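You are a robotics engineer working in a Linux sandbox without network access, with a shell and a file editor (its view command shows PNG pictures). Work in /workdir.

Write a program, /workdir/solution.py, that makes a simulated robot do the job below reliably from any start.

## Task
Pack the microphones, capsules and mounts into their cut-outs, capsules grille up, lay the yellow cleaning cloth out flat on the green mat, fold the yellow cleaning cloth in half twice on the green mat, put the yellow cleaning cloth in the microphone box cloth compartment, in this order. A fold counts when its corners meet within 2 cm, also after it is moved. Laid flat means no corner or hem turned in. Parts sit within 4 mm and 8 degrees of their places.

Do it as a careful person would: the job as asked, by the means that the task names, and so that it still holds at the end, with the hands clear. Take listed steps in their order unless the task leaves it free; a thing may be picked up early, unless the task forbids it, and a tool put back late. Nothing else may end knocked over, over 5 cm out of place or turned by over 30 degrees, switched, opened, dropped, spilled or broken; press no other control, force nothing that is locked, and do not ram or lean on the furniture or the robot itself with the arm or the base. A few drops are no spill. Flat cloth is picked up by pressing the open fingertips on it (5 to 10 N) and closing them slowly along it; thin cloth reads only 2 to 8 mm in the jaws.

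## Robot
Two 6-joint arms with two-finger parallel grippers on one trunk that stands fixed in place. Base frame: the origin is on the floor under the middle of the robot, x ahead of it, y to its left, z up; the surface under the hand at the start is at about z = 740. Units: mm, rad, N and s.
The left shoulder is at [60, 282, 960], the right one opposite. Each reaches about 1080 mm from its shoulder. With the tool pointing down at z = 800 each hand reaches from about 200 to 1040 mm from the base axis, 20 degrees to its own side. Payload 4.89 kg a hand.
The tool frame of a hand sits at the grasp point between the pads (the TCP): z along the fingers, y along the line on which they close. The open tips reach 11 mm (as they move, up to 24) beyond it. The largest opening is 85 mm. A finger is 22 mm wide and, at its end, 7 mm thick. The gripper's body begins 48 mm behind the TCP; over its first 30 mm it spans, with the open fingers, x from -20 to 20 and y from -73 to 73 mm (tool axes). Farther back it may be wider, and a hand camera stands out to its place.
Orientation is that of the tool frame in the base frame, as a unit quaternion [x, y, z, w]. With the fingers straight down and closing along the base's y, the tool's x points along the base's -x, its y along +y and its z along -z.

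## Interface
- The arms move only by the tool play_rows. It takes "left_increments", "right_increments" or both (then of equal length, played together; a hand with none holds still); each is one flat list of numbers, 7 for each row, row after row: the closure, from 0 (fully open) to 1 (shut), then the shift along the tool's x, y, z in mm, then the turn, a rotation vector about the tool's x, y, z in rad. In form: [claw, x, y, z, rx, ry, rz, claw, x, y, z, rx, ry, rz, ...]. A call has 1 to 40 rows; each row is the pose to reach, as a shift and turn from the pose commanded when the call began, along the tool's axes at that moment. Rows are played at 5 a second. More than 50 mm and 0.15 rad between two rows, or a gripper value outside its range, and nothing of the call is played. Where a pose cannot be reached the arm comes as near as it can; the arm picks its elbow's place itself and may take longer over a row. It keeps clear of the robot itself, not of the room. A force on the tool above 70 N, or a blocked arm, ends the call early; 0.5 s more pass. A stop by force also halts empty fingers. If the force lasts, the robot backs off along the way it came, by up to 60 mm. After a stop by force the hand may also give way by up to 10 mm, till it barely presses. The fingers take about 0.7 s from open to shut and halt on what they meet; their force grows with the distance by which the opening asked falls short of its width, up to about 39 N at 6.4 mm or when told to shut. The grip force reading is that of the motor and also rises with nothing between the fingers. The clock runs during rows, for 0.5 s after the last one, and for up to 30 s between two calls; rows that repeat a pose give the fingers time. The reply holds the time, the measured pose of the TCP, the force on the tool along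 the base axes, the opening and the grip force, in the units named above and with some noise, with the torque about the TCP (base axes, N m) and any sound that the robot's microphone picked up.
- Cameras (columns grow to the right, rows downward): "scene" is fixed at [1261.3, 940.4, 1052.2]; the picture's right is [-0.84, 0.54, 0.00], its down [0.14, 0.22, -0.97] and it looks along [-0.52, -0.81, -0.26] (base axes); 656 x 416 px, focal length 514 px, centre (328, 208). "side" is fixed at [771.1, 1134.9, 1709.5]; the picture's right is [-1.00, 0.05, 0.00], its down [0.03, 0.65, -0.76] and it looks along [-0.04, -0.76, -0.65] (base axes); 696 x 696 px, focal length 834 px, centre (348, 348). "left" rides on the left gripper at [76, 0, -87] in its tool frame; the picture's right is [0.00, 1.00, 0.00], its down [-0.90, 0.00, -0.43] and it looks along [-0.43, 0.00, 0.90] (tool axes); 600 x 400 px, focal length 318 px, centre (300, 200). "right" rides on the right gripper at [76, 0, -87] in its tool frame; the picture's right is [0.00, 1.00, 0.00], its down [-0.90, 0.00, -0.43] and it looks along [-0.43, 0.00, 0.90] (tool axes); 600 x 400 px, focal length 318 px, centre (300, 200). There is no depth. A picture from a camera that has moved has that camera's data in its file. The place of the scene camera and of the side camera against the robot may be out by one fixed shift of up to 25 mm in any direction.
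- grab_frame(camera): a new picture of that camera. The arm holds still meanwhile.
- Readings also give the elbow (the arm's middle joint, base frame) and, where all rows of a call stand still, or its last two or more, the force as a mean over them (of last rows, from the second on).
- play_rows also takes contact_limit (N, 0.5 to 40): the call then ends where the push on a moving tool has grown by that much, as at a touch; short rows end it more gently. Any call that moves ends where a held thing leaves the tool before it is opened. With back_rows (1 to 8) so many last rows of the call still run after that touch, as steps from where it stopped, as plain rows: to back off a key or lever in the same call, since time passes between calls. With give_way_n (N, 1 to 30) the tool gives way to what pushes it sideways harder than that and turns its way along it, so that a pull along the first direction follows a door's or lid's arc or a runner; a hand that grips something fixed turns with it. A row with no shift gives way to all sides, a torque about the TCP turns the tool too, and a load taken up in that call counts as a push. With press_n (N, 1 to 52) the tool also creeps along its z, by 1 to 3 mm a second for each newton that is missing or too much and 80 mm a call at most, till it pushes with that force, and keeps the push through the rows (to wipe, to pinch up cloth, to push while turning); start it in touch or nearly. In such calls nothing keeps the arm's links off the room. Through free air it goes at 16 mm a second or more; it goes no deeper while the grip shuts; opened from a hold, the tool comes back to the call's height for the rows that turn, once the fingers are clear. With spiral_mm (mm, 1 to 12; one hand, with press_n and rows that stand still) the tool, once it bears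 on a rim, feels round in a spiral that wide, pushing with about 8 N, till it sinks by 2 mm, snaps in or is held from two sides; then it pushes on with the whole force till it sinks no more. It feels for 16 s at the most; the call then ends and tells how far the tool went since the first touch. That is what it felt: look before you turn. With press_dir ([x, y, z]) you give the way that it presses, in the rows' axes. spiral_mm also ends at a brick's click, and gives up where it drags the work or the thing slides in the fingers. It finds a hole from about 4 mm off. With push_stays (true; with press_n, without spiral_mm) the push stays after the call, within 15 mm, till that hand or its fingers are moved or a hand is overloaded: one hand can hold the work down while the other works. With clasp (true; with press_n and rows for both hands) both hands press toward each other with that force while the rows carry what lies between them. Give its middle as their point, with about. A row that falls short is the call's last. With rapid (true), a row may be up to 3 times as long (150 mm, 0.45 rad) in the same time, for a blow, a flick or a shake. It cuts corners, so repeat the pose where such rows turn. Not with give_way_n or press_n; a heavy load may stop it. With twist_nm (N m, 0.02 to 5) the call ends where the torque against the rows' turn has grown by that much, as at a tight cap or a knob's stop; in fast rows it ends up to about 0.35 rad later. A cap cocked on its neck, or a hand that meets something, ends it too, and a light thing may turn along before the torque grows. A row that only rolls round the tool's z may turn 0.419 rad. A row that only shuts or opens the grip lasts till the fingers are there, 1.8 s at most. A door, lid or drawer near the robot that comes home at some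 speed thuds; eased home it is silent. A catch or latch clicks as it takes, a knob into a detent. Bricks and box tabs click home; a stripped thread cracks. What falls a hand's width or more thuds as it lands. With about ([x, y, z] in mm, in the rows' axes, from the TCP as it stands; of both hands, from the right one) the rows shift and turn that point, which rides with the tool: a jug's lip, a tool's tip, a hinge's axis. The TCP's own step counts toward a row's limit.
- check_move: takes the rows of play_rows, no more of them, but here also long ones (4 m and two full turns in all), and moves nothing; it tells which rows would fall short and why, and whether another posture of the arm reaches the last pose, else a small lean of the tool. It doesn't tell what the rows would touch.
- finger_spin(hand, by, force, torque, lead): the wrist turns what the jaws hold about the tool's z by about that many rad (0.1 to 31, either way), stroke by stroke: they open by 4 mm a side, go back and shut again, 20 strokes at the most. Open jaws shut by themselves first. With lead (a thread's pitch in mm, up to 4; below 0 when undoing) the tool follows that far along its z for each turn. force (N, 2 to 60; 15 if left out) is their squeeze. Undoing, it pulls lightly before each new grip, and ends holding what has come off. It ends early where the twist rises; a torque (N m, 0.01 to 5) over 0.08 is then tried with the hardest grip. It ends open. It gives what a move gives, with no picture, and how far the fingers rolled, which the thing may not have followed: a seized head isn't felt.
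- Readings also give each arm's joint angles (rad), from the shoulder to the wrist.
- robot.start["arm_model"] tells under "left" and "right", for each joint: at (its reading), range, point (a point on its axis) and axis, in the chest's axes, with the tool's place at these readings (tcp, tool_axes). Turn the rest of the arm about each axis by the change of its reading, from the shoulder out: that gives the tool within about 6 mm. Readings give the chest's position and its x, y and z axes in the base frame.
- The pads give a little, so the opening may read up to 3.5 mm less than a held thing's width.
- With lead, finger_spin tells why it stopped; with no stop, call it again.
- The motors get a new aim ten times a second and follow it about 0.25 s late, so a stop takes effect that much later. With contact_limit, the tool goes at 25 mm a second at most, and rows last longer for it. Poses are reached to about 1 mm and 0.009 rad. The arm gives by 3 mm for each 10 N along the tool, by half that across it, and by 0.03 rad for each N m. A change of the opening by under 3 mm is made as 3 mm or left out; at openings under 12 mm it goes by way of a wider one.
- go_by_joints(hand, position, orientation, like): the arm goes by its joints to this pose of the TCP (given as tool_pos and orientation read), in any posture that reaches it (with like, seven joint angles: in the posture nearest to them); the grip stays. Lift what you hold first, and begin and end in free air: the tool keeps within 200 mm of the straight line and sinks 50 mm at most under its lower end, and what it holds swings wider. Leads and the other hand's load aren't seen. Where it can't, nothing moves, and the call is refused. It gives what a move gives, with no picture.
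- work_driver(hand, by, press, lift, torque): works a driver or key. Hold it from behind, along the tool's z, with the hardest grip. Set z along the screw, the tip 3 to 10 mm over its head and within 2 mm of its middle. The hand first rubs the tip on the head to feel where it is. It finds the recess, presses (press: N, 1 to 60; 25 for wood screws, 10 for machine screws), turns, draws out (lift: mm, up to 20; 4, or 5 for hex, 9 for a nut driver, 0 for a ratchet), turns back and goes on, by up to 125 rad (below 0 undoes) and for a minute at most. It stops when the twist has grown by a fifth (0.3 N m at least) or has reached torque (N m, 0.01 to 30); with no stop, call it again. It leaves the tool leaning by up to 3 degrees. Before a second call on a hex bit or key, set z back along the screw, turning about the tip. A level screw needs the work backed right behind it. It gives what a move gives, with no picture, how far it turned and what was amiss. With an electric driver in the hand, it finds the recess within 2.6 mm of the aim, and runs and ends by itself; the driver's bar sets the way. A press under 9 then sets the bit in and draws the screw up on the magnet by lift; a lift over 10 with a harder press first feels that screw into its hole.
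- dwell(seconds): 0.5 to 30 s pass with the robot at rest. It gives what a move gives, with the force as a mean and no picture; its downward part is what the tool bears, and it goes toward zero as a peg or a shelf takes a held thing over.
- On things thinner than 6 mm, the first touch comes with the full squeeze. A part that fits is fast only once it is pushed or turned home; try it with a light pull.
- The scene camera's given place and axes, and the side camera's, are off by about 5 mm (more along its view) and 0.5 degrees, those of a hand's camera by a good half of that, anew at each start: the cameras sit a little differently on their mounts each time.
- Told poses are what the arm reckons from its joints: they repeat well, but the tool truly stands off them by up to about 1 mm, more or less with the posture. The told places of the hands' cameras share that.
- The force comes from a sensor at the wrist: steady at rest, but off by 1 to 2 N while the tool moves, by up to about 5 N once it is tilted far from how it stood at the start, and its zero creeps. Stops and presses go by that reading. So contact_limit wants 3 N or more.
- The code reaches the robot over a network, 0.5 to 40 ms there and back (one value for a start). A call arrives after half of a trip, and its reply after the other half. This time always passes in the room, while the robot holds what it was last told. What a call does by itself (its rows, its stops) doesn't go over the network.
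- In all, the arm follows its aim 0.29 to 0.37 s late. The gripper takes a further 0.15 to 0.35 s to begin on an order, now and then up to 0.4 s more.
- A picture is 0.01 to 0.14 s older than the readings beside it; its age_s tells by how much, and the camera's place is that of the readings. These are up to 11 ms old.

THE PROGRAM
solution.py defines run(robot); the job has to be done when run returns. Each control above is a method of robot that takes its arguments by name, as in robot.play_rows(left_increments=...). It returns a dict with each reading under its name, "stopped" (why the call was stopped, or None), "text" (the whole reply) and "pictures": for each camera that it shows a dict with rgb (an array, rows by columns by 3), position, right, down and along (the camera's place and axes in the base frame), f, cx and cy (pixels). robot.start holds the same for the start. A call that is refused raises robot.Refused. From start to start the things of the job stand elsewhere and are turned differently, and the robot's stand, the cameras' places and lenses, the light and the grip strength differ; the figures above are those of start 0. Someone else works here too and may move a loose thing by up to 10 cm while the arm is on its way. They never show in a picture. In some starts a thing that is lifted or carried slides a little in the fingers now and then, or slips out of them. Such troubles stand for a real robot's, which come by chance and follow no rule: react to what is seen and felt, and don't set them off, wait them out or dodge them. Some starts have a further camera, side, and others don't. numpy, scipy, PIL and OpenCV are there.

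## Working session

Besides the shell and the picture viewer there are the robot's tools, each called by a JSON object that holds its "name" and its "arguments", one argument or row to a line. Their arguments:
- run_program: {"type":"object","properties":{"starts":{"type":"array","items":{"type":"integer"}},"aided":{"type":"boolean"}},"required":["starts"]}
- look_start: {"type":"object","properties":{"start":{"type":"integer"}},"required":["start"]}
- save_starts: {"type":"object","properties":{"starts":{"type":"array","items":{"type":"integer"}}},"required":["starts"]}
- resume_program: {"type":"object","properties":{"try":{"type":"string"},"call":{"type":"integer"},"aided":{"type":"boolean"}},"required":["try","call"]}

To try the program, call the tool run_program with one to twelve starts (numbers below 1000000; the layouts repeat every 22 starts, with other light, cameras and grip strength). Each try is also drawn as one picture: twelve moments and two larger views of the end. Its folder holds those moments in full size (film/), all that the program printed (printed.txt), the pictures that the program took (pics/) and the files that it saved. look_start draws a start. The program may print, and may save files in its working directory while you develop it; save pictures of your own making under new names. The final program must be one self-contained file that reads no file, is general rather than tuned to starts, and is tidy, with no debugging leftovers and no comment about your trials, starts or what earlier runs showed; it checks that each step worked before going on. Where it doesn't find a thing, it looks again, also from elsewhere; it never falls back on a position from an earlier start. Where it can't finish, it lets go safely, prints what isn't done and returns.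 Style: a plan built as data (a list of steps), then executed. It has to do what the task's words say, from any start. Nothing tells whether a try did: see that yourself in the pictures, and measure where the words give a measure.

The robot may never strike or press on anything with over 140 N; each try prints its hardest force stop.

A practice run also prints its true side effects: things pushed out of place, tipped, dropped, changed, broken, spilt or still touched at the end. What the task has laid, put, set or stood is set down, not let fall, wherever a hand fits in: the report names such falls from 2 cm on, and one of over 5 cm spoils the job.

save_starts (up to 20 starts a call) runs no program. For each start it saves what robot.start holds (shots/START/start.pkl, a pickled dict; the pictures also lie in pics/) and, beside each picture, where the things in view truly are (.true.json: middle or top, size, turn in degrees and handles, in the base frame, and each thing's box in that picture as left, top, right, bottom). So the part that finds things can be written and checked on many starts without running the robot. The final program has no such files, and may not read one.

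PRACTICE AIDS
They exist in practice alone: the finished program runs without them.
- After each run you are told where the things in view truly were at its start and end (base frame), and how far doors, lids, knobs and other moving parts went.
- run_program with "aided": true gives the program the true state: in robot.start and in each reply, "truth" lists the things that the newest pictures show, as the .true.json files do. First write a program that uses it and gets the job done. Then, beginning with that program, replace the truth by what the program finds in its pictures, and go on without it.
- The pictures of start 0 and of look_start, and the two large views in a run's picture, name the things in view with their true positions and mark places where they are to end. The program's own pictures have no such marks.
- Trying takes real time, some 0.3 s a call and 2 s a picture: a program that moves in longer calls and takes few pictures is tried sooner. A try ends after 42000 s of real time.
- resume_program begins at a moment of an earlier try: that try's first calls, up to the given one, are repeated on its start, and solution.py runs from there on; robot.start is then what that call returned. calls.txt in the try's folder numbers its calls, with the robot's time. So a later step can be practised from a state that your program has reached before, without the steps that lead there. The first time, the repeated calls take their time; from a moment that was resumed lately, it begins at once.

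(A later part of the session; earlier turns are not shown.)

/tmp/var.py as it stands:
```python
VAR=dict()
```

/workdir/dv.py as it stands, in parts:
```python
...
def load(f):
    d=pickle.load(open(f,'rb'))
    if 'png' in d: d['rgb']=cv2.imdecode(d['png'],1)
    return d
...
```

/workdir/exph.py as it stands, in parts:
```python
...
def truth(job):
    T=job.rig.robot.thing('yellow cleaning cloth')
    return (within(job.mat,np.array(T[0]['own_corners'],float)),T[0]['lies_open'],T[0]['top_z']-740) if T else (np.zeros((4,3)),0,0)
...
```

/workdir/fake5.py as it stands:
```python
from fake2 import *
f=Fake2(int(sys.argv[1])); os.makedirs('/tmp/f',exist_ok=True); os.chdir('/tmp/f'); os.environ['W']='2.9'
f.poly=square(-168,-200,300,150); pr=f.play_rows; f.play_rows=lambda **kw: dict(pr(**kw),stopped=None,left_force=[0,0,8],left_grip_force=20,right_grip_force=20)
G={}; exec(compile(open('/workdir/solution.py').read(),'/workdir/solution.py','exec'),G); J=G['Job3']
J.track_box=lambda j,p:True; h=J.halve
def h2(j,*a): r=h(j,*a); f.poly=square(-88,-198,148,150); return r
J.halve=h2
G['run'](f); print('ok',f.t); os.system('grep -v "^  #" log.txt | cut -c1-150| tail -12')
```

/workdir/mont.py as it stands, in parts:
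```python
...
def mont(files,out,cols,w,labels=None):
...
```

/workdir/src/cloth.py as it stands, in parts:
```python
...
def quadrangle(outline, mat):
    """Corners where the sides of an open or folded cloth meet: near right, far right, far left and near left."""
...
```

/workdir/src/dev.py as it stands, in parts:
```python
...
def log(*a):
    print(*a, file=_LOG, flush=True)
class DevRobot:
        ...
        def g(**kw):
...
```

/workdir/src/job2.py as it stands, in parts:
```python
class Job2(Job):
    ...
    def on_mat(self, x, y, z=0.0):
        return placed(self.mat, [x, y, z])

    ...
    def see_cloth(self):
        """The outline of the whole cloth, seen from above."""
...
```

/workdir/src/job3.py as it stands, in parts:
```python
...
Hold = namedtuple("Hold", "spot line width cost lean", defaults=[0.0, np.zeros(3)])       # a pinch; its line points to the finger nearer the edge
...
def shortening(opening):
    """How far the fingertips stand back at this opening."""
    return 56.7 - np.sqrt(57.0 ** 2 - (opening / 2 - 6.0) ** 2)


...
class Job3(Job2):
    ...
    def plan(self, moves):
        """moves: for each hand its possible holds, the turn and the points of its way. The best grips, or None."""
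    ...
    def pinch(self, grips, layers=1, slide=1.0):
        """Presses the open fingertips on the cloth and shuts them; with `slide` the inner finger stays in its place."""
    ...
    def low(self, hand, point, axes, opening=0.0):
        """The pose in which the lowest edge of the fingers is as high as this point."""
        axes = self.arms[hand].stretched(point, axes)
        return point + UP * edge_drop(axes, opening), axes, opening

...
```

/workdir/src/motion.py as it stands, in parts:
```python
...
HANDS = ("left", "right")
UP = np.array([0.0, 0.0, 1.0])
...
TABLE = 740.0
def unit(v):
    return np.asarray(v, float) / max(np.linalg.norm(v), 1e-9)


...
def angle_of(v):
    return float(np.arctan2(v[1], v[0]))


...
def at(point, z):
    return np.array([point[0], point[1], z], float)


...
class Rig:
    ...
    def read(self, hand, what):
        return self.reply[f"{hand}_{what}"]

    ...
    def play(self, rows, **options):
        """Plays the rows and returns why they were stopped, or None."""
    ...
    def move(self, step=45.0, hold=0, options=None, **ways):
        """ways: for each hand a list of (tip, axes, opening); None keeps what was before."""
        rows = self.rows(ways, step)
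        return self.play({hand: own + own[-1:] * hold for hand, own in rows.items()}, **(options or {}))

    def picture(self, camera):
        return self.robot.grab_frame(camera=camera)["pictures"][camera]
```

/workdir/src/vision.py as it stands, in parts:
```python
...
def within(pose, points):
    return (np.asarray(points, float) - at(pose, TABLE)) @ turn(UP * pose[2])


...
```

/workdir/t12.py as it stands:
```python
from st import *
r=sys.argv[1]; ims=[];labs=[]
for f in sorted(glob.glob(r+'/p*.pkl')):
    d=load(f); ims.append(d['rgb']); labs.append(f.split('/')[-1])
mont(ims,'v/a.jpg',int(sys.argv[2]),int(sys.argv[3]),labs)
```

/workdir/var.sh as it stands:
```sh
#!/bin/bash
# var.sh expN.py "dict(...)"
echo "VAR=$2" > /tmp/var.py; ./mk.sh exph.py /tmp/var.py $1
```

```bash
cd /workdir; R=$(ls -d runs/* | tail -1); echo $R; cat $R/log.txt | cut -c1-170; python3 t12.py $R 4 480
```

```text
runs/023_start1
VAR {}
  #1 t=344.1 n=4 l [733.9, 291.1, 1186.6] F[-0.1, -0.6, 0.1] o85.1 g0.1
  #2 pic p001 left [[897, 218, 755], [696, 425, 748], [688, 429, 741], [895, 219, 747]] 0.52 755.0
STAGE {'name': 'fold1', 'pic': 1, 't': 344.1, 'true': [[128.0, -57.0, 15.0], [-160.0, -52.0, 8.0], [-169.0, -55.0, 1.0], [126.0, -57.0, 7.0]], 'open': 0.52, 'top': 15.0, 
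DRAPE 75 1
  #3 t=349.1 n=20 l [797.1, 321.3, 769.2] F[0.0, -0.7, 0.2] o44.5 g0.1 r [694.5, 222.4, 769.9] F[0.6, -0.1, -0.3] o44.2 g0.0
  #4 t=350.8 n=5 l [795.8, 319.3, 765.9] F[1.0, 0.8, 7.9] o44.8 g1.4 r [698.1, 226.3, 765.5] F[-0.9, -2.1, 9.0] o44.5 g1.1
TORQUE {'left': (7.9, 0.254), 'right': (9.0, -0.118)}
  #5 t=355.2 n=9 l [797.8, 320.3, 767.9] F[-0.2, 0.9, 7.8] o1.9 g32.2 r [696.2, 221.4, 767.7] F[0.9, 1.0, 9.1] o2.6 g33.7
  #6 t=356.5 n=3 l [797.0, 319.7, 775.2] F[-0.5, -0.9, -0.5] o1.9 g32.4 r [695.3, 220.6, 773.6] F[1.1, -0.2, -0.9] o2.6 g33.9
PINCH 0 2 {'left': (1.9, 32.4, 24), 'right': (2.6, 33.9, 24)}
  #7 pic p002 left [[887, 227, 755], [708, 409, 749], [702, 415, 741], [886, 228, 747]] 0.46 768.0
  #8 t=359.8 n=12 l [902.0, 218.4, 928.0] F[0.1, -0.3, -0.2] o1.9 g31.9 r [805.8, 115.3, 926.7] F[0.8, 0.3, -0.3] o2.6 g33.1
  #9 pic p003 scene [[915, 202, 772], [887, 231, 780], [826, 183, 741], [881, 162, 743]] 0.1 918.0
  #10 t=363.3 n=14 l [760.6, 363.4, 775.4] F[-1.2, -2.3, -0.2] o1.9 g32.4 r [660.2, 261.1, 775.3] F[2.3, 1.0, -0.2] o2.6 g33.8
  #11 pic p004 left [[851, 267, 741], [840, 298, 741], [799, 240, 741], [830, 202, 765]] 0.27 768.0
  #12 t=365.4 n=4 l [752.2, 372.4, 775.5] F[-0.4, -0.4, -0.2] o25.6 g0.1 r [651.3, 269.9, 775.0] F[0.9, -0.4, 0.5] o26.2 g0.0
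  #13 t=367.1 n=5 l [751.8, 372.3, 845.4] F[0.1, -0.6, -0.1] o25.6 g0.0 r [651.0, 269.7, 845.2] F[1.2, -0.2, -0.3] o26.2 g0.0
  #14 t=371.8 n=20 l [739.5, 281.9, 1185.7] F[0.0, -0.3, 0.3] o84.8 g0.1 r [401.0, -379.6, 1060.8] F[0.2, -0.6, -1.0] o85.1 g0.1
  #15 pic p005 left [[850, 267, 741], [840, 298, 741], [799, 241, 741], [829, 203, 767]] 0.29 768.0
STAGE {'name': 'fold2', 'pic': 5, 't': 371.8, 'true': [[60.0, -55.0, 1.0], [31.0, -40.0, 1.0], [43.0, -110.0, 1.0], [91.0, -115.0, 27.0]], 'open': 0.29, 'top': 28.0, 'are
SPREADOF 95.63472172804185
  #16 t=375.8 n=15 l [628.5, 88.2, 986.2] F[0.2, 0.2, 0.3] o84.8 g0.1
  #17 pic p006 left [[850, 267, 741], [840, 298, 741], [799, 241, 741], [829, 203, 767]] 0.29 768.0
track [ 1.6 -0.8] 0.14 0.76
DRAPE 85 95
  #18 t=382.2 n=28 l [748.1, 363.9, 771.7] F[0.3, 0.0, 0.2] o46.1 g0.1 r [658.7, 285.1, 772.5] F[0.5, -0.5, 0.1] o43.2 g0.0
  #19 t=384.5 n=5 l [747.8, 362.3, 764.4] F[-0.2, -1.3, 9.2] o43.5 g1.5 r [661.2, 286.4, 764.9] F[-0.9, -2.4, 9.1] o44.2 g1.4
TORQUE {'left': (9.2, 0.262), 'right': (9.1, 0.152)}
  #20 t=387.0 n=9 l [763.3, 348.4, 766.8] F[-2.1, 1.4, 8.4] o1.9 g21.4 r [672.1, 269.8, 767.5] F[-1.6, 1.3, 7.8] o7.0 g4.4
  #21 t=388.9 n=3 l [762.9, 347.9, 774.6] F[0.0, -0.3, 0.0] o1.9 g21.5 r [672.7, 268.5, 774.4] F[0.7, -0.2, -0.3] o2.9 g33.2
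PINCH 0 4 {'left': (1.9, 21.5, 9), 'right': (2.9, 33.2, 9)}
  #22 pic p007 left [[849, 270, 741], [843, 296, 741], [802, 242, 741], [828, 207, 773]] 0.25 776.0
  #23 t=393.8 n=21 l [732.9, 191.1, 990.9] F[0.4, 0.0, 0.3] o1.9 g21.7 r [814.5, 104.2, 989.9] F[-0.2, -0.8, -0.4] o2.6 g33.7
  #24 pic p008 scene [[738, 222, 852], [718, 200, 852], [782, 136, 789], [787, 158, 799]] 0.09 992.0
  #25 t=397.9 n=16 l [566.7, 19.7, 782.8] F[1.5, -0.5, 0.1] o1.9 g21.4 r [653.8, -65.4, 781.8] F[-0.7, -0.1, 0.8] o2.9 g33.1
  #26 pic p009 left [[636, 116, 749], [627, 109, 749], [737, 91, 749], [727, 90, 765]] 0.27 784.0
  #27 t=401.4 n=12 l [538.8, -8.9, 857.9] F[0.1, 0.2, 0.2] o16.0 g0.2 r [625.7, -94.0, 856.3] F[0.1, -0.6, -0.5] o15.7 g0.1
STOW True
  #28 t=405.7 n=18 r [400.0, -378.5, 1062.5] F[0.6, -0.7, -0.2] o85.1 g0.0
  #29 t=407.6 n=6 l [634.9, -45.5, 946.0] F[-0.3, 0.1, -0.2] o85.1 g0.1
  #30 pic p010 left [[635, 112, 749], [626, 105, 749], [735, 86, 749], [726, 85, 765]] 0.3 774.0
STAGE {'name': 'stowed', 'pic': 10, 't': 407.6, 'true': [[18.0, -317.0, 9.0], [17.0, -328.0, 9.0], [107.0, -264.0, 9.0], [101.0, -272.0, 25.0]], 'open': 0.3, 'top': 34.0}
SPREADOF 110.64357188738981
```

View /workdir/v/a.jpg

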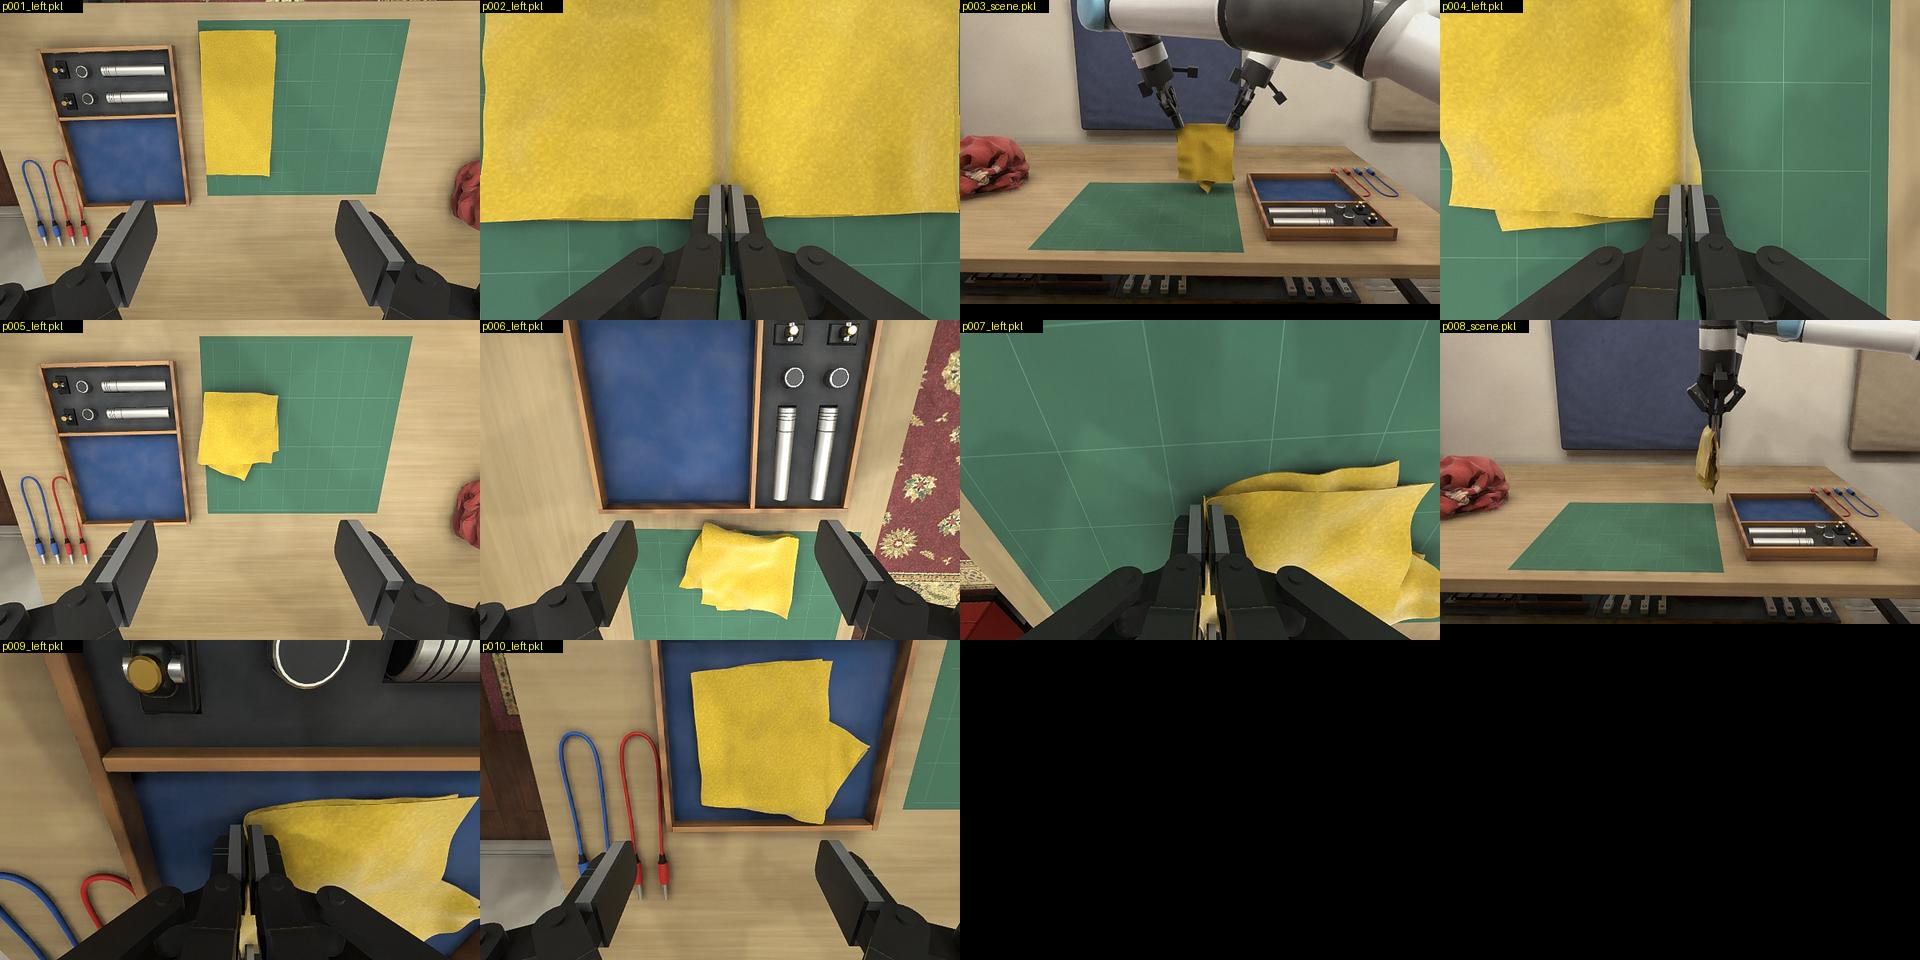

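```bash
cd /workdir
cat > exp17.py <<'E'
def test(job,x,width,lean,ins,force=8,steps=8):
    rig=job.rig; o=job.see_cloth(); p=within(job.mat,o); q=quadrangle(o,job.mat)
    ax=unit(q[1].point+q[2].point-q[0].point-q[3].point); ay=np.cross(UP,ax); mid=np.mean([k.point for k in q],0)+ax*x
    near=o[abs(abs((o-mid)@ax)-width/2-3)<6]; s=(near-mid)@ay
    spots={'left':mid+ay*(np.median(s[s>0])-ins),'right':mid+ay*(np.median(s[s<0])+ins+2)}; line=angle_of(-ax)
    grips=job.plan({h:([Hold(at(s,TABLE),line,width,0.,unit(mid-s)*lean)],0.,[at(s,TABLE+20)]) for h,s in spots.items()})
    if grips is None: return log('NOPLAN')
    c0=truth(job)[0]
    T={h:g.tip+UP*5 for h,g in grips.items()}
    rig.move(**{h:[(at(job.arms[h].tip,max(job.arms[h].tip[2],TABLE+60)),),(T[h]+UP*70,g.axes,width),(T[h]+UP*28,),(T[h]+UP*9,),(T[h],)] for h,g in grips.items()})
    rig.play({h:[(T[h],g.axes,width)]*5 for h,g in grips.items()},press_n=force,push_stays=True)
    tq={h:round(1000*float(np.array(rig.read(h,'ft_torque'))@ay)/rig.read(h,'force')[2]) for h in HANDS}
    rig.play({h:[(job.arms[h].tip-g.axes[:,2]*(shortening(width)-shortening(max(w,12))),g.axes,w) for w in [width]+list(np.linspace(width,0,steps+1)[1:])+[0.]] for h,g in grips.items()},press_n=force)
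    o1=[rig.read(h,'opening') for h in HANDS]; low={h:job.arms[h].tip.copy() for h in HANDS}
    rig.move(hold=3,**{h:[(low[h]+UP*2,None,0.)] for h in HANDS}); o2=[rig.read(h,'opening') for h in HANDS]
    rig.move(step=8,hold=1,**{h:[(low[h]+UP*14,)] for h in HANDS}); o3=[rig.read(h,'opening') for h in HANDS]; rig.picture('left'); c=truth(job)[0]
    log('TEST',x,width,lean,ins,force,'open',o1,o2,o3,'arm',tq,'moved',(c-c0)[:,0].round().tolist())
    rig.move(step=8,**{h:[(low[h]+UP*1.5,)] for h in HANDS})
    rig.play({h:[(low[h]+UP*1.5+g.axes[:,2]*shortening(max(w,12)),g.axes,w) for w in [0,0,*np.arange(10,min(width+20,86),12)]] for h,g in grips.items()},press_n=4)
    rig.move(step=20,**{h:[(job.arms[h].tip+UP*50,)] for h in HANDS})
def main(robot):
    job=Job3(robot); job.errors['left']=np.r_[-3.3,0.2,2.5,np.radians([-0.25,0.2,0.26])]; job.mat=np.r_[846.3,348.7,np.radians(-45)]; job.box=np.r_[607,68,np.radians(-134)]
    job.cloth=job.on_mat(-20,-120); log('VAR',VAR)
    for t in VAR: test(job,*t)
E
./var.sh exp17.py "[(0,72,.44,5),(75,72,.44,5),(-75,72,.44,5),(30,72,.16,12),(-40,72,.16,12),(70,72,.16,12)]"; python3 fake5.py 1
```

```text
Traceback (most recent call last):
  File "/workdir/solution.py", line 1480, in run
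    try: main(DevRobot(robot))
         ~~~~^^^^^^^^^^^^^^^^^
  File "/workdir/solution.py", line 1536, in main
    for t in VAR: test(job,*t)
                  ~~~~^^^^^^^^
  File "/workdir/solution.py", line 1524, in test
    tq={h:round(1000*float(np.array(rig.read(h,'ft_torque'))@ay)/rig.read(h,'force')[2]) for h in HANDS}
                ~~~~~~~~~~~~~~~~~~~~~~~~~~~~~~~~~~~~~~~~~~~~~~~~^~~~~~~~~~~~~~~~~~~~~~~
ZeroDivisionError: float division by zero

EXC ZeroDivisionError('float division by zero')
ok 8.5
```

{"name": "resume_program", "arguments": {
  "try": "018_start1",
  "call": 174,
  "aided": true
}}

```text
start 1: the program ran to its end; ended at 508 s after 66 calls; force stops 0; side effects: none; picture: runs/024_start1/film.png
truly, at the start (base frame, mm): microphone box middle [725.0, 58.0, 754.0], turned -124.0 degrees; pencil microphone middle [788.0, 46.0, 758.0], turned -30.0 degrees; microphone capsule middle [730.0, -39.0, 762.0], turned 56.0 degrees; swivel mount middle [762.0, 100.0, 764.0], turned -38.0 degrees; pencil microphone middle [830.0, 9.0, 758.0], turned -37.0 degrees; microphone capsule middle [778.0, -71.0, 762.0], turned 56.0 degrees; swivel mount middle [715.0, 29.0, 764.0], turned -31.0 degrees; yellow cleaning cloth middle [1033.0, 603.0, 757.0], its own corners [[1017.0, 489.0, 741.0], [1040.0, 585.0, 740.0], [1072.0, 719.0, 743.0], [953.0, 560.0, 742.0]], 29% lying open; green mat top [845.0, 350.0, 740.0], turned -135.0 degrees; microphone box cloth compartment top [777.0, 23.0, 748.0], turned -124.0 degrees; red jack plug middle [661.0, -234.0, 747.0], turned -135.0 degrees; blue jack plug middle [637.0, -258.0, 747.0], turned -135.0 degrees; red jack plug middle [687.0, -209.0, 747.0], turned -135.0 degrees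; blue jack plug middle [612.0, -284.0, 747.0], turned -135.0 degrees; red jack lead middle [592.0, -140.0, 743.0]; blue jack lead middle [543.0, -189.0, 743.0]
truly, at the end (base frame, mm): microphone box middle [607.0, 68.0, 754.0], turned -134.0 degrees; pencil microphone middle [546.0, 190.0, 758.0], turned -44.0 degrees; microphone capsule middle [483.0, 124.0, 762.0], turned 44.0 degrees; swivel mount middle [492.0, 52.0, 764.0], turned -135.0 degrees; pencil microphone middle [583.0, 155.0, 759.0], turned -44.0 degrees; microphone capsule middle [518.0, 89.0, 762.0], turned 43.0 degrees; swivel mount middle [448.0, 94.0, 764.0], turned -135.0 degrees; yellow cleaning cloth middle [747.0, 268.0, 746.0], its own corners [[872.0, 227.0, 743.0], [720.0, 403.0, 745.0], [719.0, 404.0, 741.0], [873.0, 215.0, 742.0]], 41% lying open; green mat top [845.0, 350.0, 740.0], turned -135.0 degrees; microphone box cloth compartment top [653.0, 24.0, 748.0], turned -134.0 degrees; red jack lead middle [592.0, -140.0, 743.0]; red jack plug middle [687.0, -209.0, 747.0], turned -135.0 degrees; red jack plug middle [661.0, -234.0, 747.0], turned -135.0 degrees; blue jack lead middle [543.0, -189.0, 743.0]; blue jack plug middle [637.0, -258.0, 747.0], turned -135.0 degrees
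```

```bash
cd /workdir; R=$(ls -d runs/* | tail -1); echo $R; grep -v "^  #" $R/log.txt | cut -c1-200; python3 t12.py $R 4 480
```

```text
runs/024_start1
VAR [(0, 72, 0.44, 5), (75, 72, 0.44, 5), (-75, 72, 0.44, 5), (30, 72, 0.16, 12), (-40, 72, 0.16, 12), (70, 72, 0.16, 12)]
TEST 0 72 0.44 5 8 open [9.9, 2.9] [9.9, 2.6] [9.9, 2.6] arm {'left': -15, 'right': 38} moved [-29.0, 27.0, 13.0, -30.0]
TEST 75 72 0.44 5 8 open [2.9, 2.9] [2.9, 2.9] [2.9, 2.9] arm {'left': -5, 'right': 5} moved [-37.0, 16.0, 17.0, -35.0]
TEST -75 72 0.44 5 8 open [0.0, 1.9] [0.0, 1.9] [0.0, 1.9] arm {'left': -8, 'right': -23} moved [-1.0, -28.0, -19.0, 0.0]
TEST 30 72 0.16 12 8 open [3.5, 9.0] [3.5, 9.0] [3.5, 8.0] arm {'left': 16, 'right': 5} moved [-30.0, 33.0, 30.0, -18.0]
TEST -40 72 0.16 12 8 open [2.9, 3.2] [2.9, 2.9] [2.9, 2.9] arm {'left': 3, 'right': 6} moved [-4.0, 41.0, 38.0, -4.0]
TEST 70 72 0.16 12 8 open [3.8, 8.3] [3.8, 8.0] [3.8, 2.9] arm {'left': 1, 'right': 13} moved [-33.0, 11.0, 7.0, -25.0]
```

View /workdir/v/a.jpg

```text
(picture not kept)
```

```bash
cd /workdir
python3 - <<'E'
from st import *
ims=[]
for k in (2,4,8,10,12):
    d=load('runs/024_start1/p%03d_left.pkl'%k); ims.append(cv2.resize(d['rgb'][150:400,200:400],None,fx=2.5,fy=2.5,interpolation=cv2.INTER_CUBIC))
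for r,k in (('021',3),('022',2),('023',2)):
    d=load('runs/%s_start1/p%03d_left.pkl'%(r,k)); ims.append(cv2.resize(d['rgb'][150:400,200:400],None,fx=2.5,fy=2.5,interpolation=cv2.INTER_CUBIC))
mont(ims,'v/a.jpg',4,480,['']*8)
E
grep -E "^  #" runs/024_start1/log.txt | cut -c1-170 | sed -n '3,9p;36,42p;47,53p;58,64p'
```

```text
  #3 t=349.1 n=20 l [795.9, 324.5, 762.8] F[0.1, -0.4, 0.3] o72.3 g0.1 r [693.2, 224.4, 763.7] F[0.8, -0.5, -0.1] o73.9 g0.0
  #4 t=350.7 n=5 l [794.0, 322.8, 759.1] F[1.5, 0.5, 8.3] o73.3 g2.5 r [695.9, 228.7, 759.4] F[-1.4, -2.0, 9.8] o72.0 g3.7
  #5 t=356.1 n=10 l [797.1, 324.1, 767.1] F[1.3, -1.2, 9.7] o9.9 g33.5 r [694.0, 227.0, 767.1] F[0.6, 0.4, 9.3] o2.9 g30.6
  #6 t=357.5 n=4 l [797.2, 324.2, 767.2] F[0.6, -2.0, 6.3] o9.9 g33.7 r [694.0, 226.9, 767.1] F[0.6, 0.0, 6.3] o2.6 g31.1
  #7 t=358.8 n=3 l [795.8, 324.5, 776.0] F[0.0, -0.4, 0.0] o9.9 g33.4 r [693.3, 226.3, 775.2] F[0.7, 0.0, 0.2] o2.6 g29.8
  #8 pic p002 left [[877, 239, 754], [710, 401, 747], [688, 410, 741], [875, 241, 748]] 0.41 777.0
  #9 t=359.9 n=2 l [796.2, 324.5, 767.1] F[-1.3, -0.5, 6.5] o9.9 g33.9 r [693.7, 226.2, 767.3] F[0.6, -0.2, 5.5] o2.6 g30.3
  #36 t=433.8 n=20 l [801.9, 292.5, 762.4] F[0.5, 0.1, 0.2] o73.0 g0.0 r [717.5, 212.7, 760.5] F[0.0, -0.5, 0.0] o73.6 g0.0
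  #37 t=436.1 n=5 l [801.4, 291.6, 758.5] F[-0.1, 1.3, 8.7] o72.3 g2.6 r [719.3, 213.9, 758.3] F[-1.5, -1.9, 9.3] o73.3 g3.1
  #38 t=441.0 n=10 l [801.9, 292.9, 767.4] F[-0.1, 1.3, 7.4] o3.5 g20.8 r [718.2, 212.9, 766.9] F[1.0, 0.3, 8.8] o9.0 g30.4
  #39 t=442.5 n=4 l [802.0, 293.0, 767.5] F[-1.0, 0.6, 5.7] o3.5 g20.1 r [718.1, 212.9, 767.0] F[1.5, 1.0, 5.4] o9.0 g29.2
  #40 t=443.8 n=3 l [802.0, 292.7, 776.9] F[0.4, -0.4, -0.5] o3.5 g21.4 r [718.2, 211.7, 775.5] F[0.7, -0.3, 0.1] o8.0 g27.9
  #41 pic p008 left [[861, 258, 745], [721, 391, 745], [704, 396, 741], [866, 245, 743]] 0.37 781.0
  #42 t=444.8 n=2 l [801.8, 292.6, 767.6] F[-0.9, -0.4, 5.8] o3.5 g20.9 r [717.9, 212.7, 767.6] F[0.1, -0.9, 7.8] o8.3 g28.9
  #47 t=459.8 n=21 l [755.7, 337.8, 762.4] F[0.3, -0.1, 0.1] o72.3 g0.0 r [674.3, 257.6, 760.2] F[0.3, 0.0, -0.1] o72.3 g0.1
  #48 t=461.5 n=5 l [755.5, 337.3, 758.4] F[-0.2, 1.3, 8.2] o73.3 g3.0 r [675.1, 258.5, 757.8] F[-0.8, -1.6, 8.2] o73.3 g2.1
  #49 t=465.6 n=10 l [756.6, 338.0, 767.2] F[-0.7, -1.1, 7.7] o2.9 g20.6 r [674.6, 257.5, 766.9] F[1.8, 0.4, 8.4] o3.2 g26.8
  #50 t=467.0 n=4 l [756.8, 337.9, 767.3] F[-1.1, -0.1, 4.7] o2.9 g21.0 r [674.5, 257.3, 767.0] F[1.9, 1.1, 5.3] o2.9 g27.1
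  #51 t=468.3 n=3 l [755.7, 338.3, 777.1] F[0.1, -0.4, -0.3] o2.9 g20.9 r [674.3, 257.1, 775.9] F[1.0, 0.1, -0.4] o2.9 g26.6
  #52 pic p010 left [[870, 229, 745], [740, 378, 746], [725, 389, 741], [873, 226, 743]] 0.38 782.0
  #53 t=469.4 n=2 l [756.2, 338.2, 767.6] F[-1.0, -0.3, 5.2] o2.9 g21.2 r [674.2, 257.3, 766.9] F[0.0, -0.5, 5.3] o2.9 g26.8
  #58 t=483.8 n=20 l [832.7, 252.4, 762.6] F[0.1, 0.0, 0.0] o72.0 g0.1 r [746.3, 176.0, 759.7] F[0.3, -0.6, -1.0] o72.3 g0.1
  #59 t=485.4 n=5 l [831.7, 251.7, 759.0] F[1.4, 0.9, 7.5] o72.3 g1.6 r [747.5, 177.2, 758.2] F[-1.4, -1.8, 7.8] o73.3 g2.4
  #60 t=493.9 n=10 l [833.1, 252.3, 767.7] F[-1.2, 0.4, 7.7] o3.8 g33.3 r [747.6, 175.8, 767.8] F[1.9, -1.4, 8.1] o8.3 g6.8
  #61 t=495.4 n=4 l [833.2, 252.3, 767.8] F[-1.7, 0.5, 5.9] o3.8 g33.3 r [747.3, 175.6, 768.0] F[2.2, -1.1, 5.8] o8.0 g5.7
  #62 t=497.3 n=3 l [832.7, 252.2, 777.0] F[0.3, 0.0, -0.5] o3.8 g34.1 r [746.2, 175.9, 776.0] F[0.5, -0.7, 0.1] o2.9 g29.2
  #63 pic p012 left [[852, 251, 746], [720, 403, 745], [719, 404, 741], [857, 240, 742]] 0.36 781.0
  #64 t=498.4 n=2 l [832.4, 252.3, 768.0] F[-1.3, 0.3, 7.2] o3.8 g33.6 r [746.6, 176.1, 770.0] F[-1.4, -2.1, 9.1] o2.9 g28.9
```

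View /workdir/v/a.jpg

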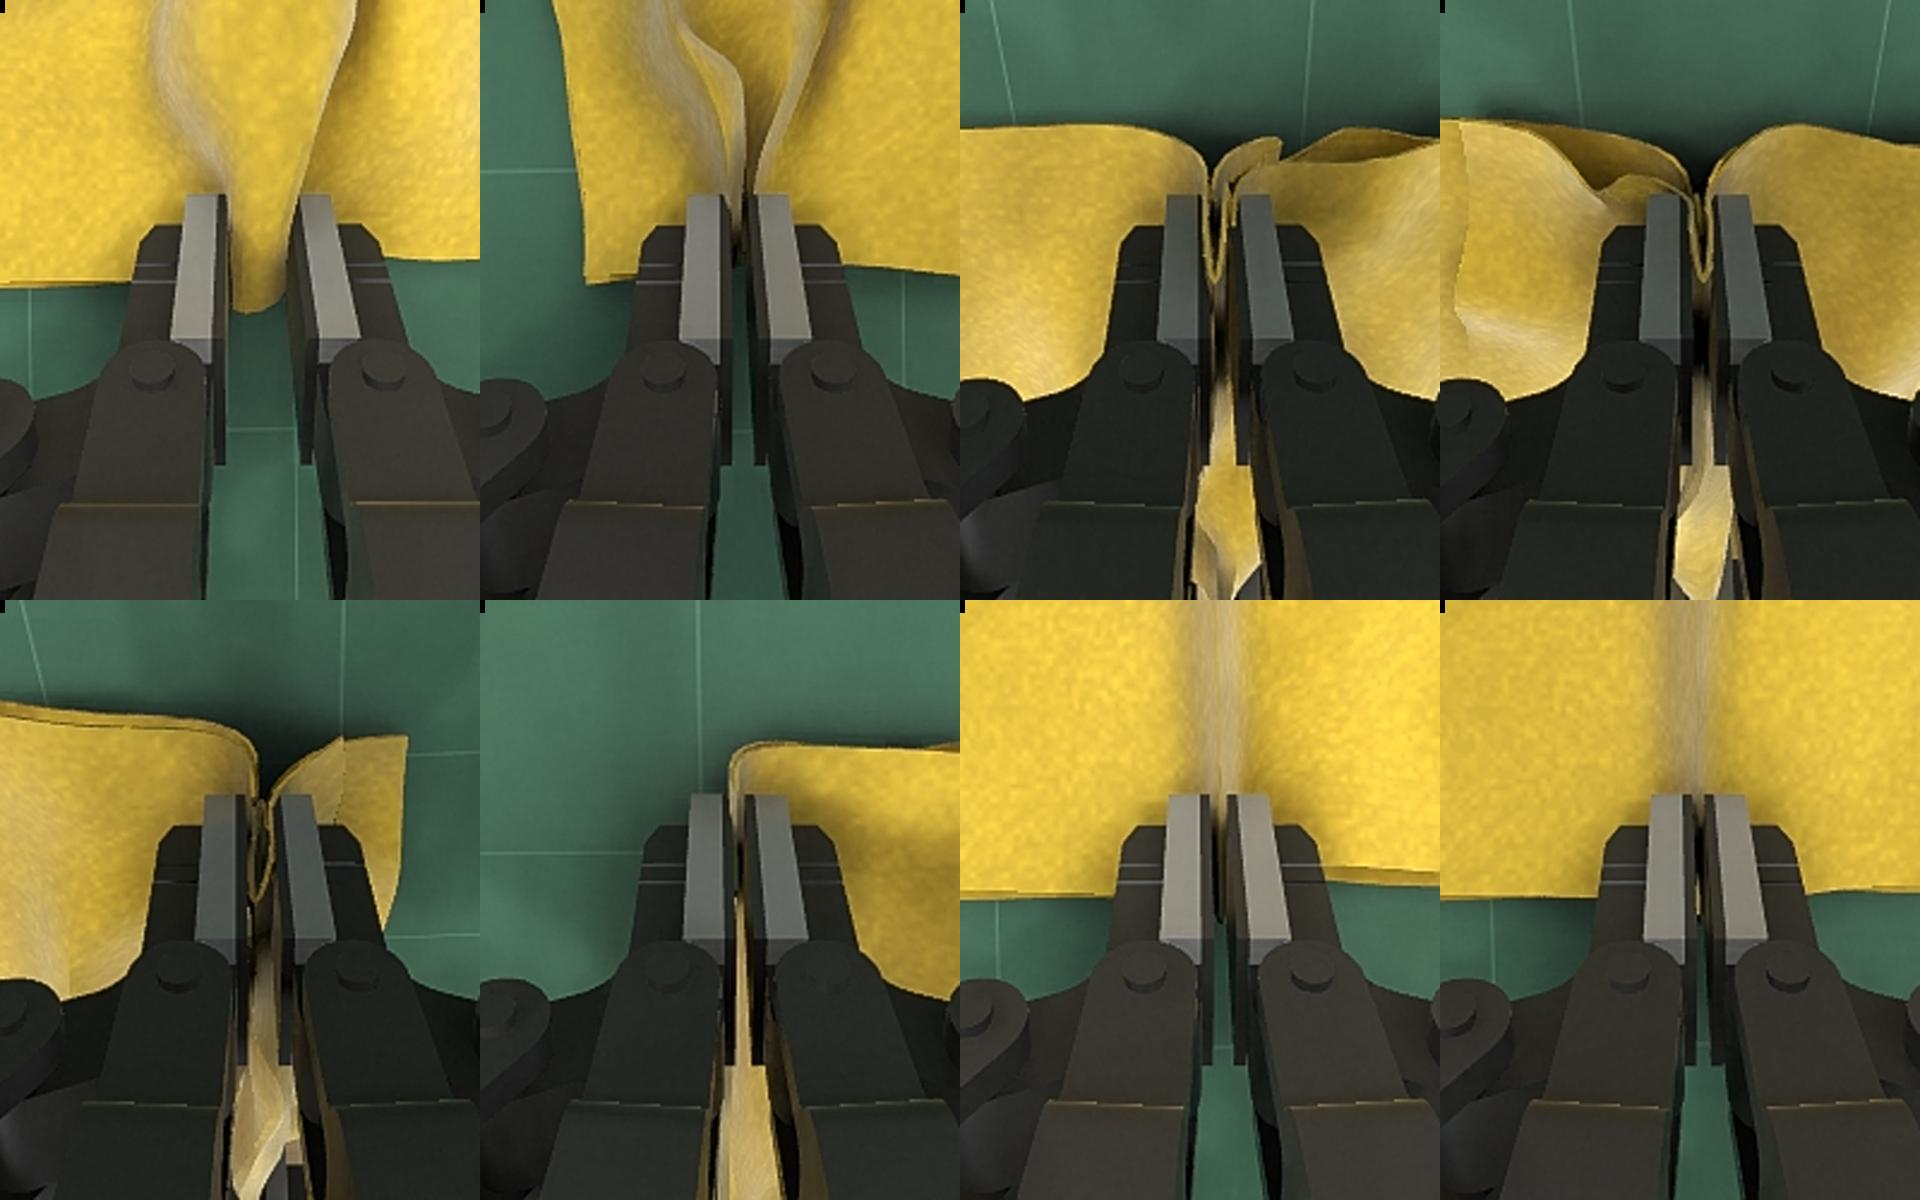

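```bash
cd /workdir
grep "pic" runs/024_start1/log.txt | python3 -c "
import sys,ast,re,numpy as np
for l in sys.stdin:
    c=np.array(ast.literal_eval(re.search(r'\[\[.*\]\]',l).group()),float); R=np.array([[.707,-.707],[.707,.707]])
    print(l.split()[2],(R@(c[0]-c[3])[:2]).round(),(R@(c[1]-c[2])[:2]).round())"
./var.sh exp17.py "[(0,54,.3,8),(0,54,.3,8),(0,50,.3,8,12),(0,58,.16,12),(0,54,.44,6)]"; sed -i 's/left_force=\[0,0,8\],/left_force=[0,0,8],right_force=[0,0,8],/' fake5.py; python3 fake5.py 1 | tail -3
```

```text
p001 [2. 1.] [8. 3.]
p002 [3. 0.] [22.  9.]
p003 [3. 1.] [21.  6.]
p004 [ 1. -2.] [20.  8.]
p005 [ 0. -1.] [20.  8.]
p006 [-1. -1.] [11.  8.]
p007 [-1. -1.] [13.  6.]
p008 [-13.   6.] [16.  8.]
p009 [-4.  0.] [16.  7.]
p010 [-4.  0.] [18.  3.]
p011 [-4.  1.] [-3. -3.]
p012 [-11.   4.] [1. 0.]
TEST 0 58 0.16 12 8 open [2.9, 2.9] [2.9, 2.9] [2.9, 2.9] arm {'left': 0, 'right': 0} moved [0.0, 0.0, 0.0, 0.0]
TEST 0 54 0.44 6 8 open [2.9, 2.9] [2.9, 2.9] [2.9, 2.9] arm {'left': 0, 'right': 0} moved [0.0, 0.0, 0.0, 0.0]
ok 95.49999999999997
```

{"name": "resume_program", "arguments": {
  "try": "018_start1",
  "call": 174,
  "aided": true
}}

```text
start 1: the program ran to its end; ended at 480 s after 55 calls; force stops 0; side effects: none; picture: runs/025_start1/film.png
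truly, at the start (base frame, mm): microphone box middle [725.0, 58.0, 754.0], turned -124.0 degrees; pencil microphone middle [788.0, 46.0, 758.0], turned -30.0 degrees; microphone capsule middle [730.0, -39.0, 762.0], turned 56.0 degrees; swivel mount middle [762.0, 100.0, 764.0], turned -38.0 degrees; pencil microphone middle [830.0, 9.0, 758.0], turned -37.0 degrees; microphone capsule middle [778.0, -71.0, 762.0], turned 56.0 degrees; swivel mount middle [715.0, 29.0, 764.0], turned -31.0 degrees; yellow cleaning cloth middle [1033.0, 603.0, 757.0], its own corners [[1017.0, 489.0, 741.0], [1040.0, 585.0, 740.0], [1072.0, 719.0, 743.0], [953.0, 560.0, 742.0]], 29% lying open; green mat top [845.0, 350.0, 740.0], turned -135.0 degrees; microphone box cloth compartment top [777.0, 23.0, 748.0], turned -124.0 degrees; red jack plug middle [661.0, -234.0, 747.0], turned -135.0 degrees; blue jack plug middle [637.0, -258.0, 747.0], turned -135.0 degrees; red jack plug middle [687.0, -209.0, 747.0], turned -135.0 degrees; blue jack plug middle [612.0, -284.0, 747.0], turned -135.0 degrees; red jack lead middle [592.0, -140.0, 743.0]; blue jack lead middle [543.0, -189.0, 743.0]
truly, at the end (base frame, mm): microphone box middle [607.0, 68.0, 754.0], turned -134.0 degrees; pencil microphone middle [546.0, 190.0, 758.0], turned -44.0 degrees; microphone capsule middle [483.0, 124.0, 762.0], turned 44.0 degrees; swivel mount middle [492.0, 52.0, 764.0], turned -135.0 degrees; pencil microphone middle [583.0, 155.0, 759.0], turned -44.0 degrees; microphone capsule middle [518.0, 89.0, 762.0], turned 43.0 degrees; swivel mount middle [448.0, 94.0, 764.0], turned -135.0 degrees; yellow cleaning cloth middle [763.0, 263.0, 743.0], its own corners [[904.0, 231.0, 743.0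], [721.0, 405.0, 746.0], [716.0, 412.0, 741.0], [905.0, 200.0, 743.0]], 48% lying open; green mat top [845.0, 350.0, 740.0], turned -135.0 degrees; microphone box cloth compartment top [653.0, 24.0, 748.0], turned -134.0 degrees; red jack lead middle [592.0, -140.0, 743.0]; red jack plug middle [687.0, -209.0, 747.0], turned -135.0 degrees; blue jack lead middle [543.0, -189.0, 743.0]; red jack plug middle [661.0, -234.0, 747.0], turned -135.0 degrees
```

```bash
cd /workdir; R=$(ls -d runs/* | tail -1); echo $R; grep -v "^  #" $R/log.txt | cut -c1-200; grep "pic" $R/log.txt | python3 -c "
import sys,ast,re,numpy as np
for l in sys.stdin:
    c=np.array(ast.literal_eval(re.search(r'\[\[.*\]\]',l).group()),float); R=np.array([[.707,-.707],[.707,.707]])
    print(l.split()[2],(R@(c[0]-c[3])[:2]).round(),(R@(c[1]-c[2])[:2]).round())"; python3 t12.py $R 4 480
```

```text
runs/025_start1
VAR [(0, 54, 0.3, 8), (0, 54, 0.3, 8), (0, 50, 0.3, 8, 12), (0, 58, 0.16, 12), (0, 54, 0.44, 6)]
TEST 0 54 0.3 8 8 open [5.1, 1.9] [1.9, 1.9] [1.9, 1.9] arm {'left': -7, 'right': -2} moved [-20.0, 28.0, 16.0, -21.0]
TEST 0 54 0.3 8 8 open [2.6, 1.6] [2.6, 1.6] [2.6, 1.6] arm {'left': -9, 'right': 14} moved [-21.0, 23.0, 12.0, -9.0]
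TEST 0 50 0.3 8 12 open [6.7, 2.9] [6.7, 2.9] [2.6, 2.9] arm {'left': -8, 'right': 14} moved [-21.0, 20.0, 19.0, -9.0]
TEST 0 58 0.16 12 8 open [2.9, 2.6] [2.9, 2.6] [2.9, 2.6] arm {'left': 9, 'right': 20} moved [-21.0, 20.0, 23.0, -18.0]
TEST 0 54 0.44 6 8 open [2.6, 2.6] [2.6, 2.6] [2.6, 1.9] arm {'left': -1, 'right': 40} moved [-8.0, 25.0, 26.0, -13.0]
p001 [2. 1.] [8. 3.]
p002 [3. 1.] [20.  7.]
p003 [ 4. -0.] [ 5. -4.]
p004 [-8. 11.] [16.  2.]
p005 [-9. 11.] [14.  1.]
p006 [-21.  21.] [15.  1.]
p007 [-22.  19.] [12. -1.]
p008 [-25.  24.] [ 9. -1.]
p009 [-24.  24.] [ 9. -1.]
p010 [-20.  23.] [ 8. -1.]
```

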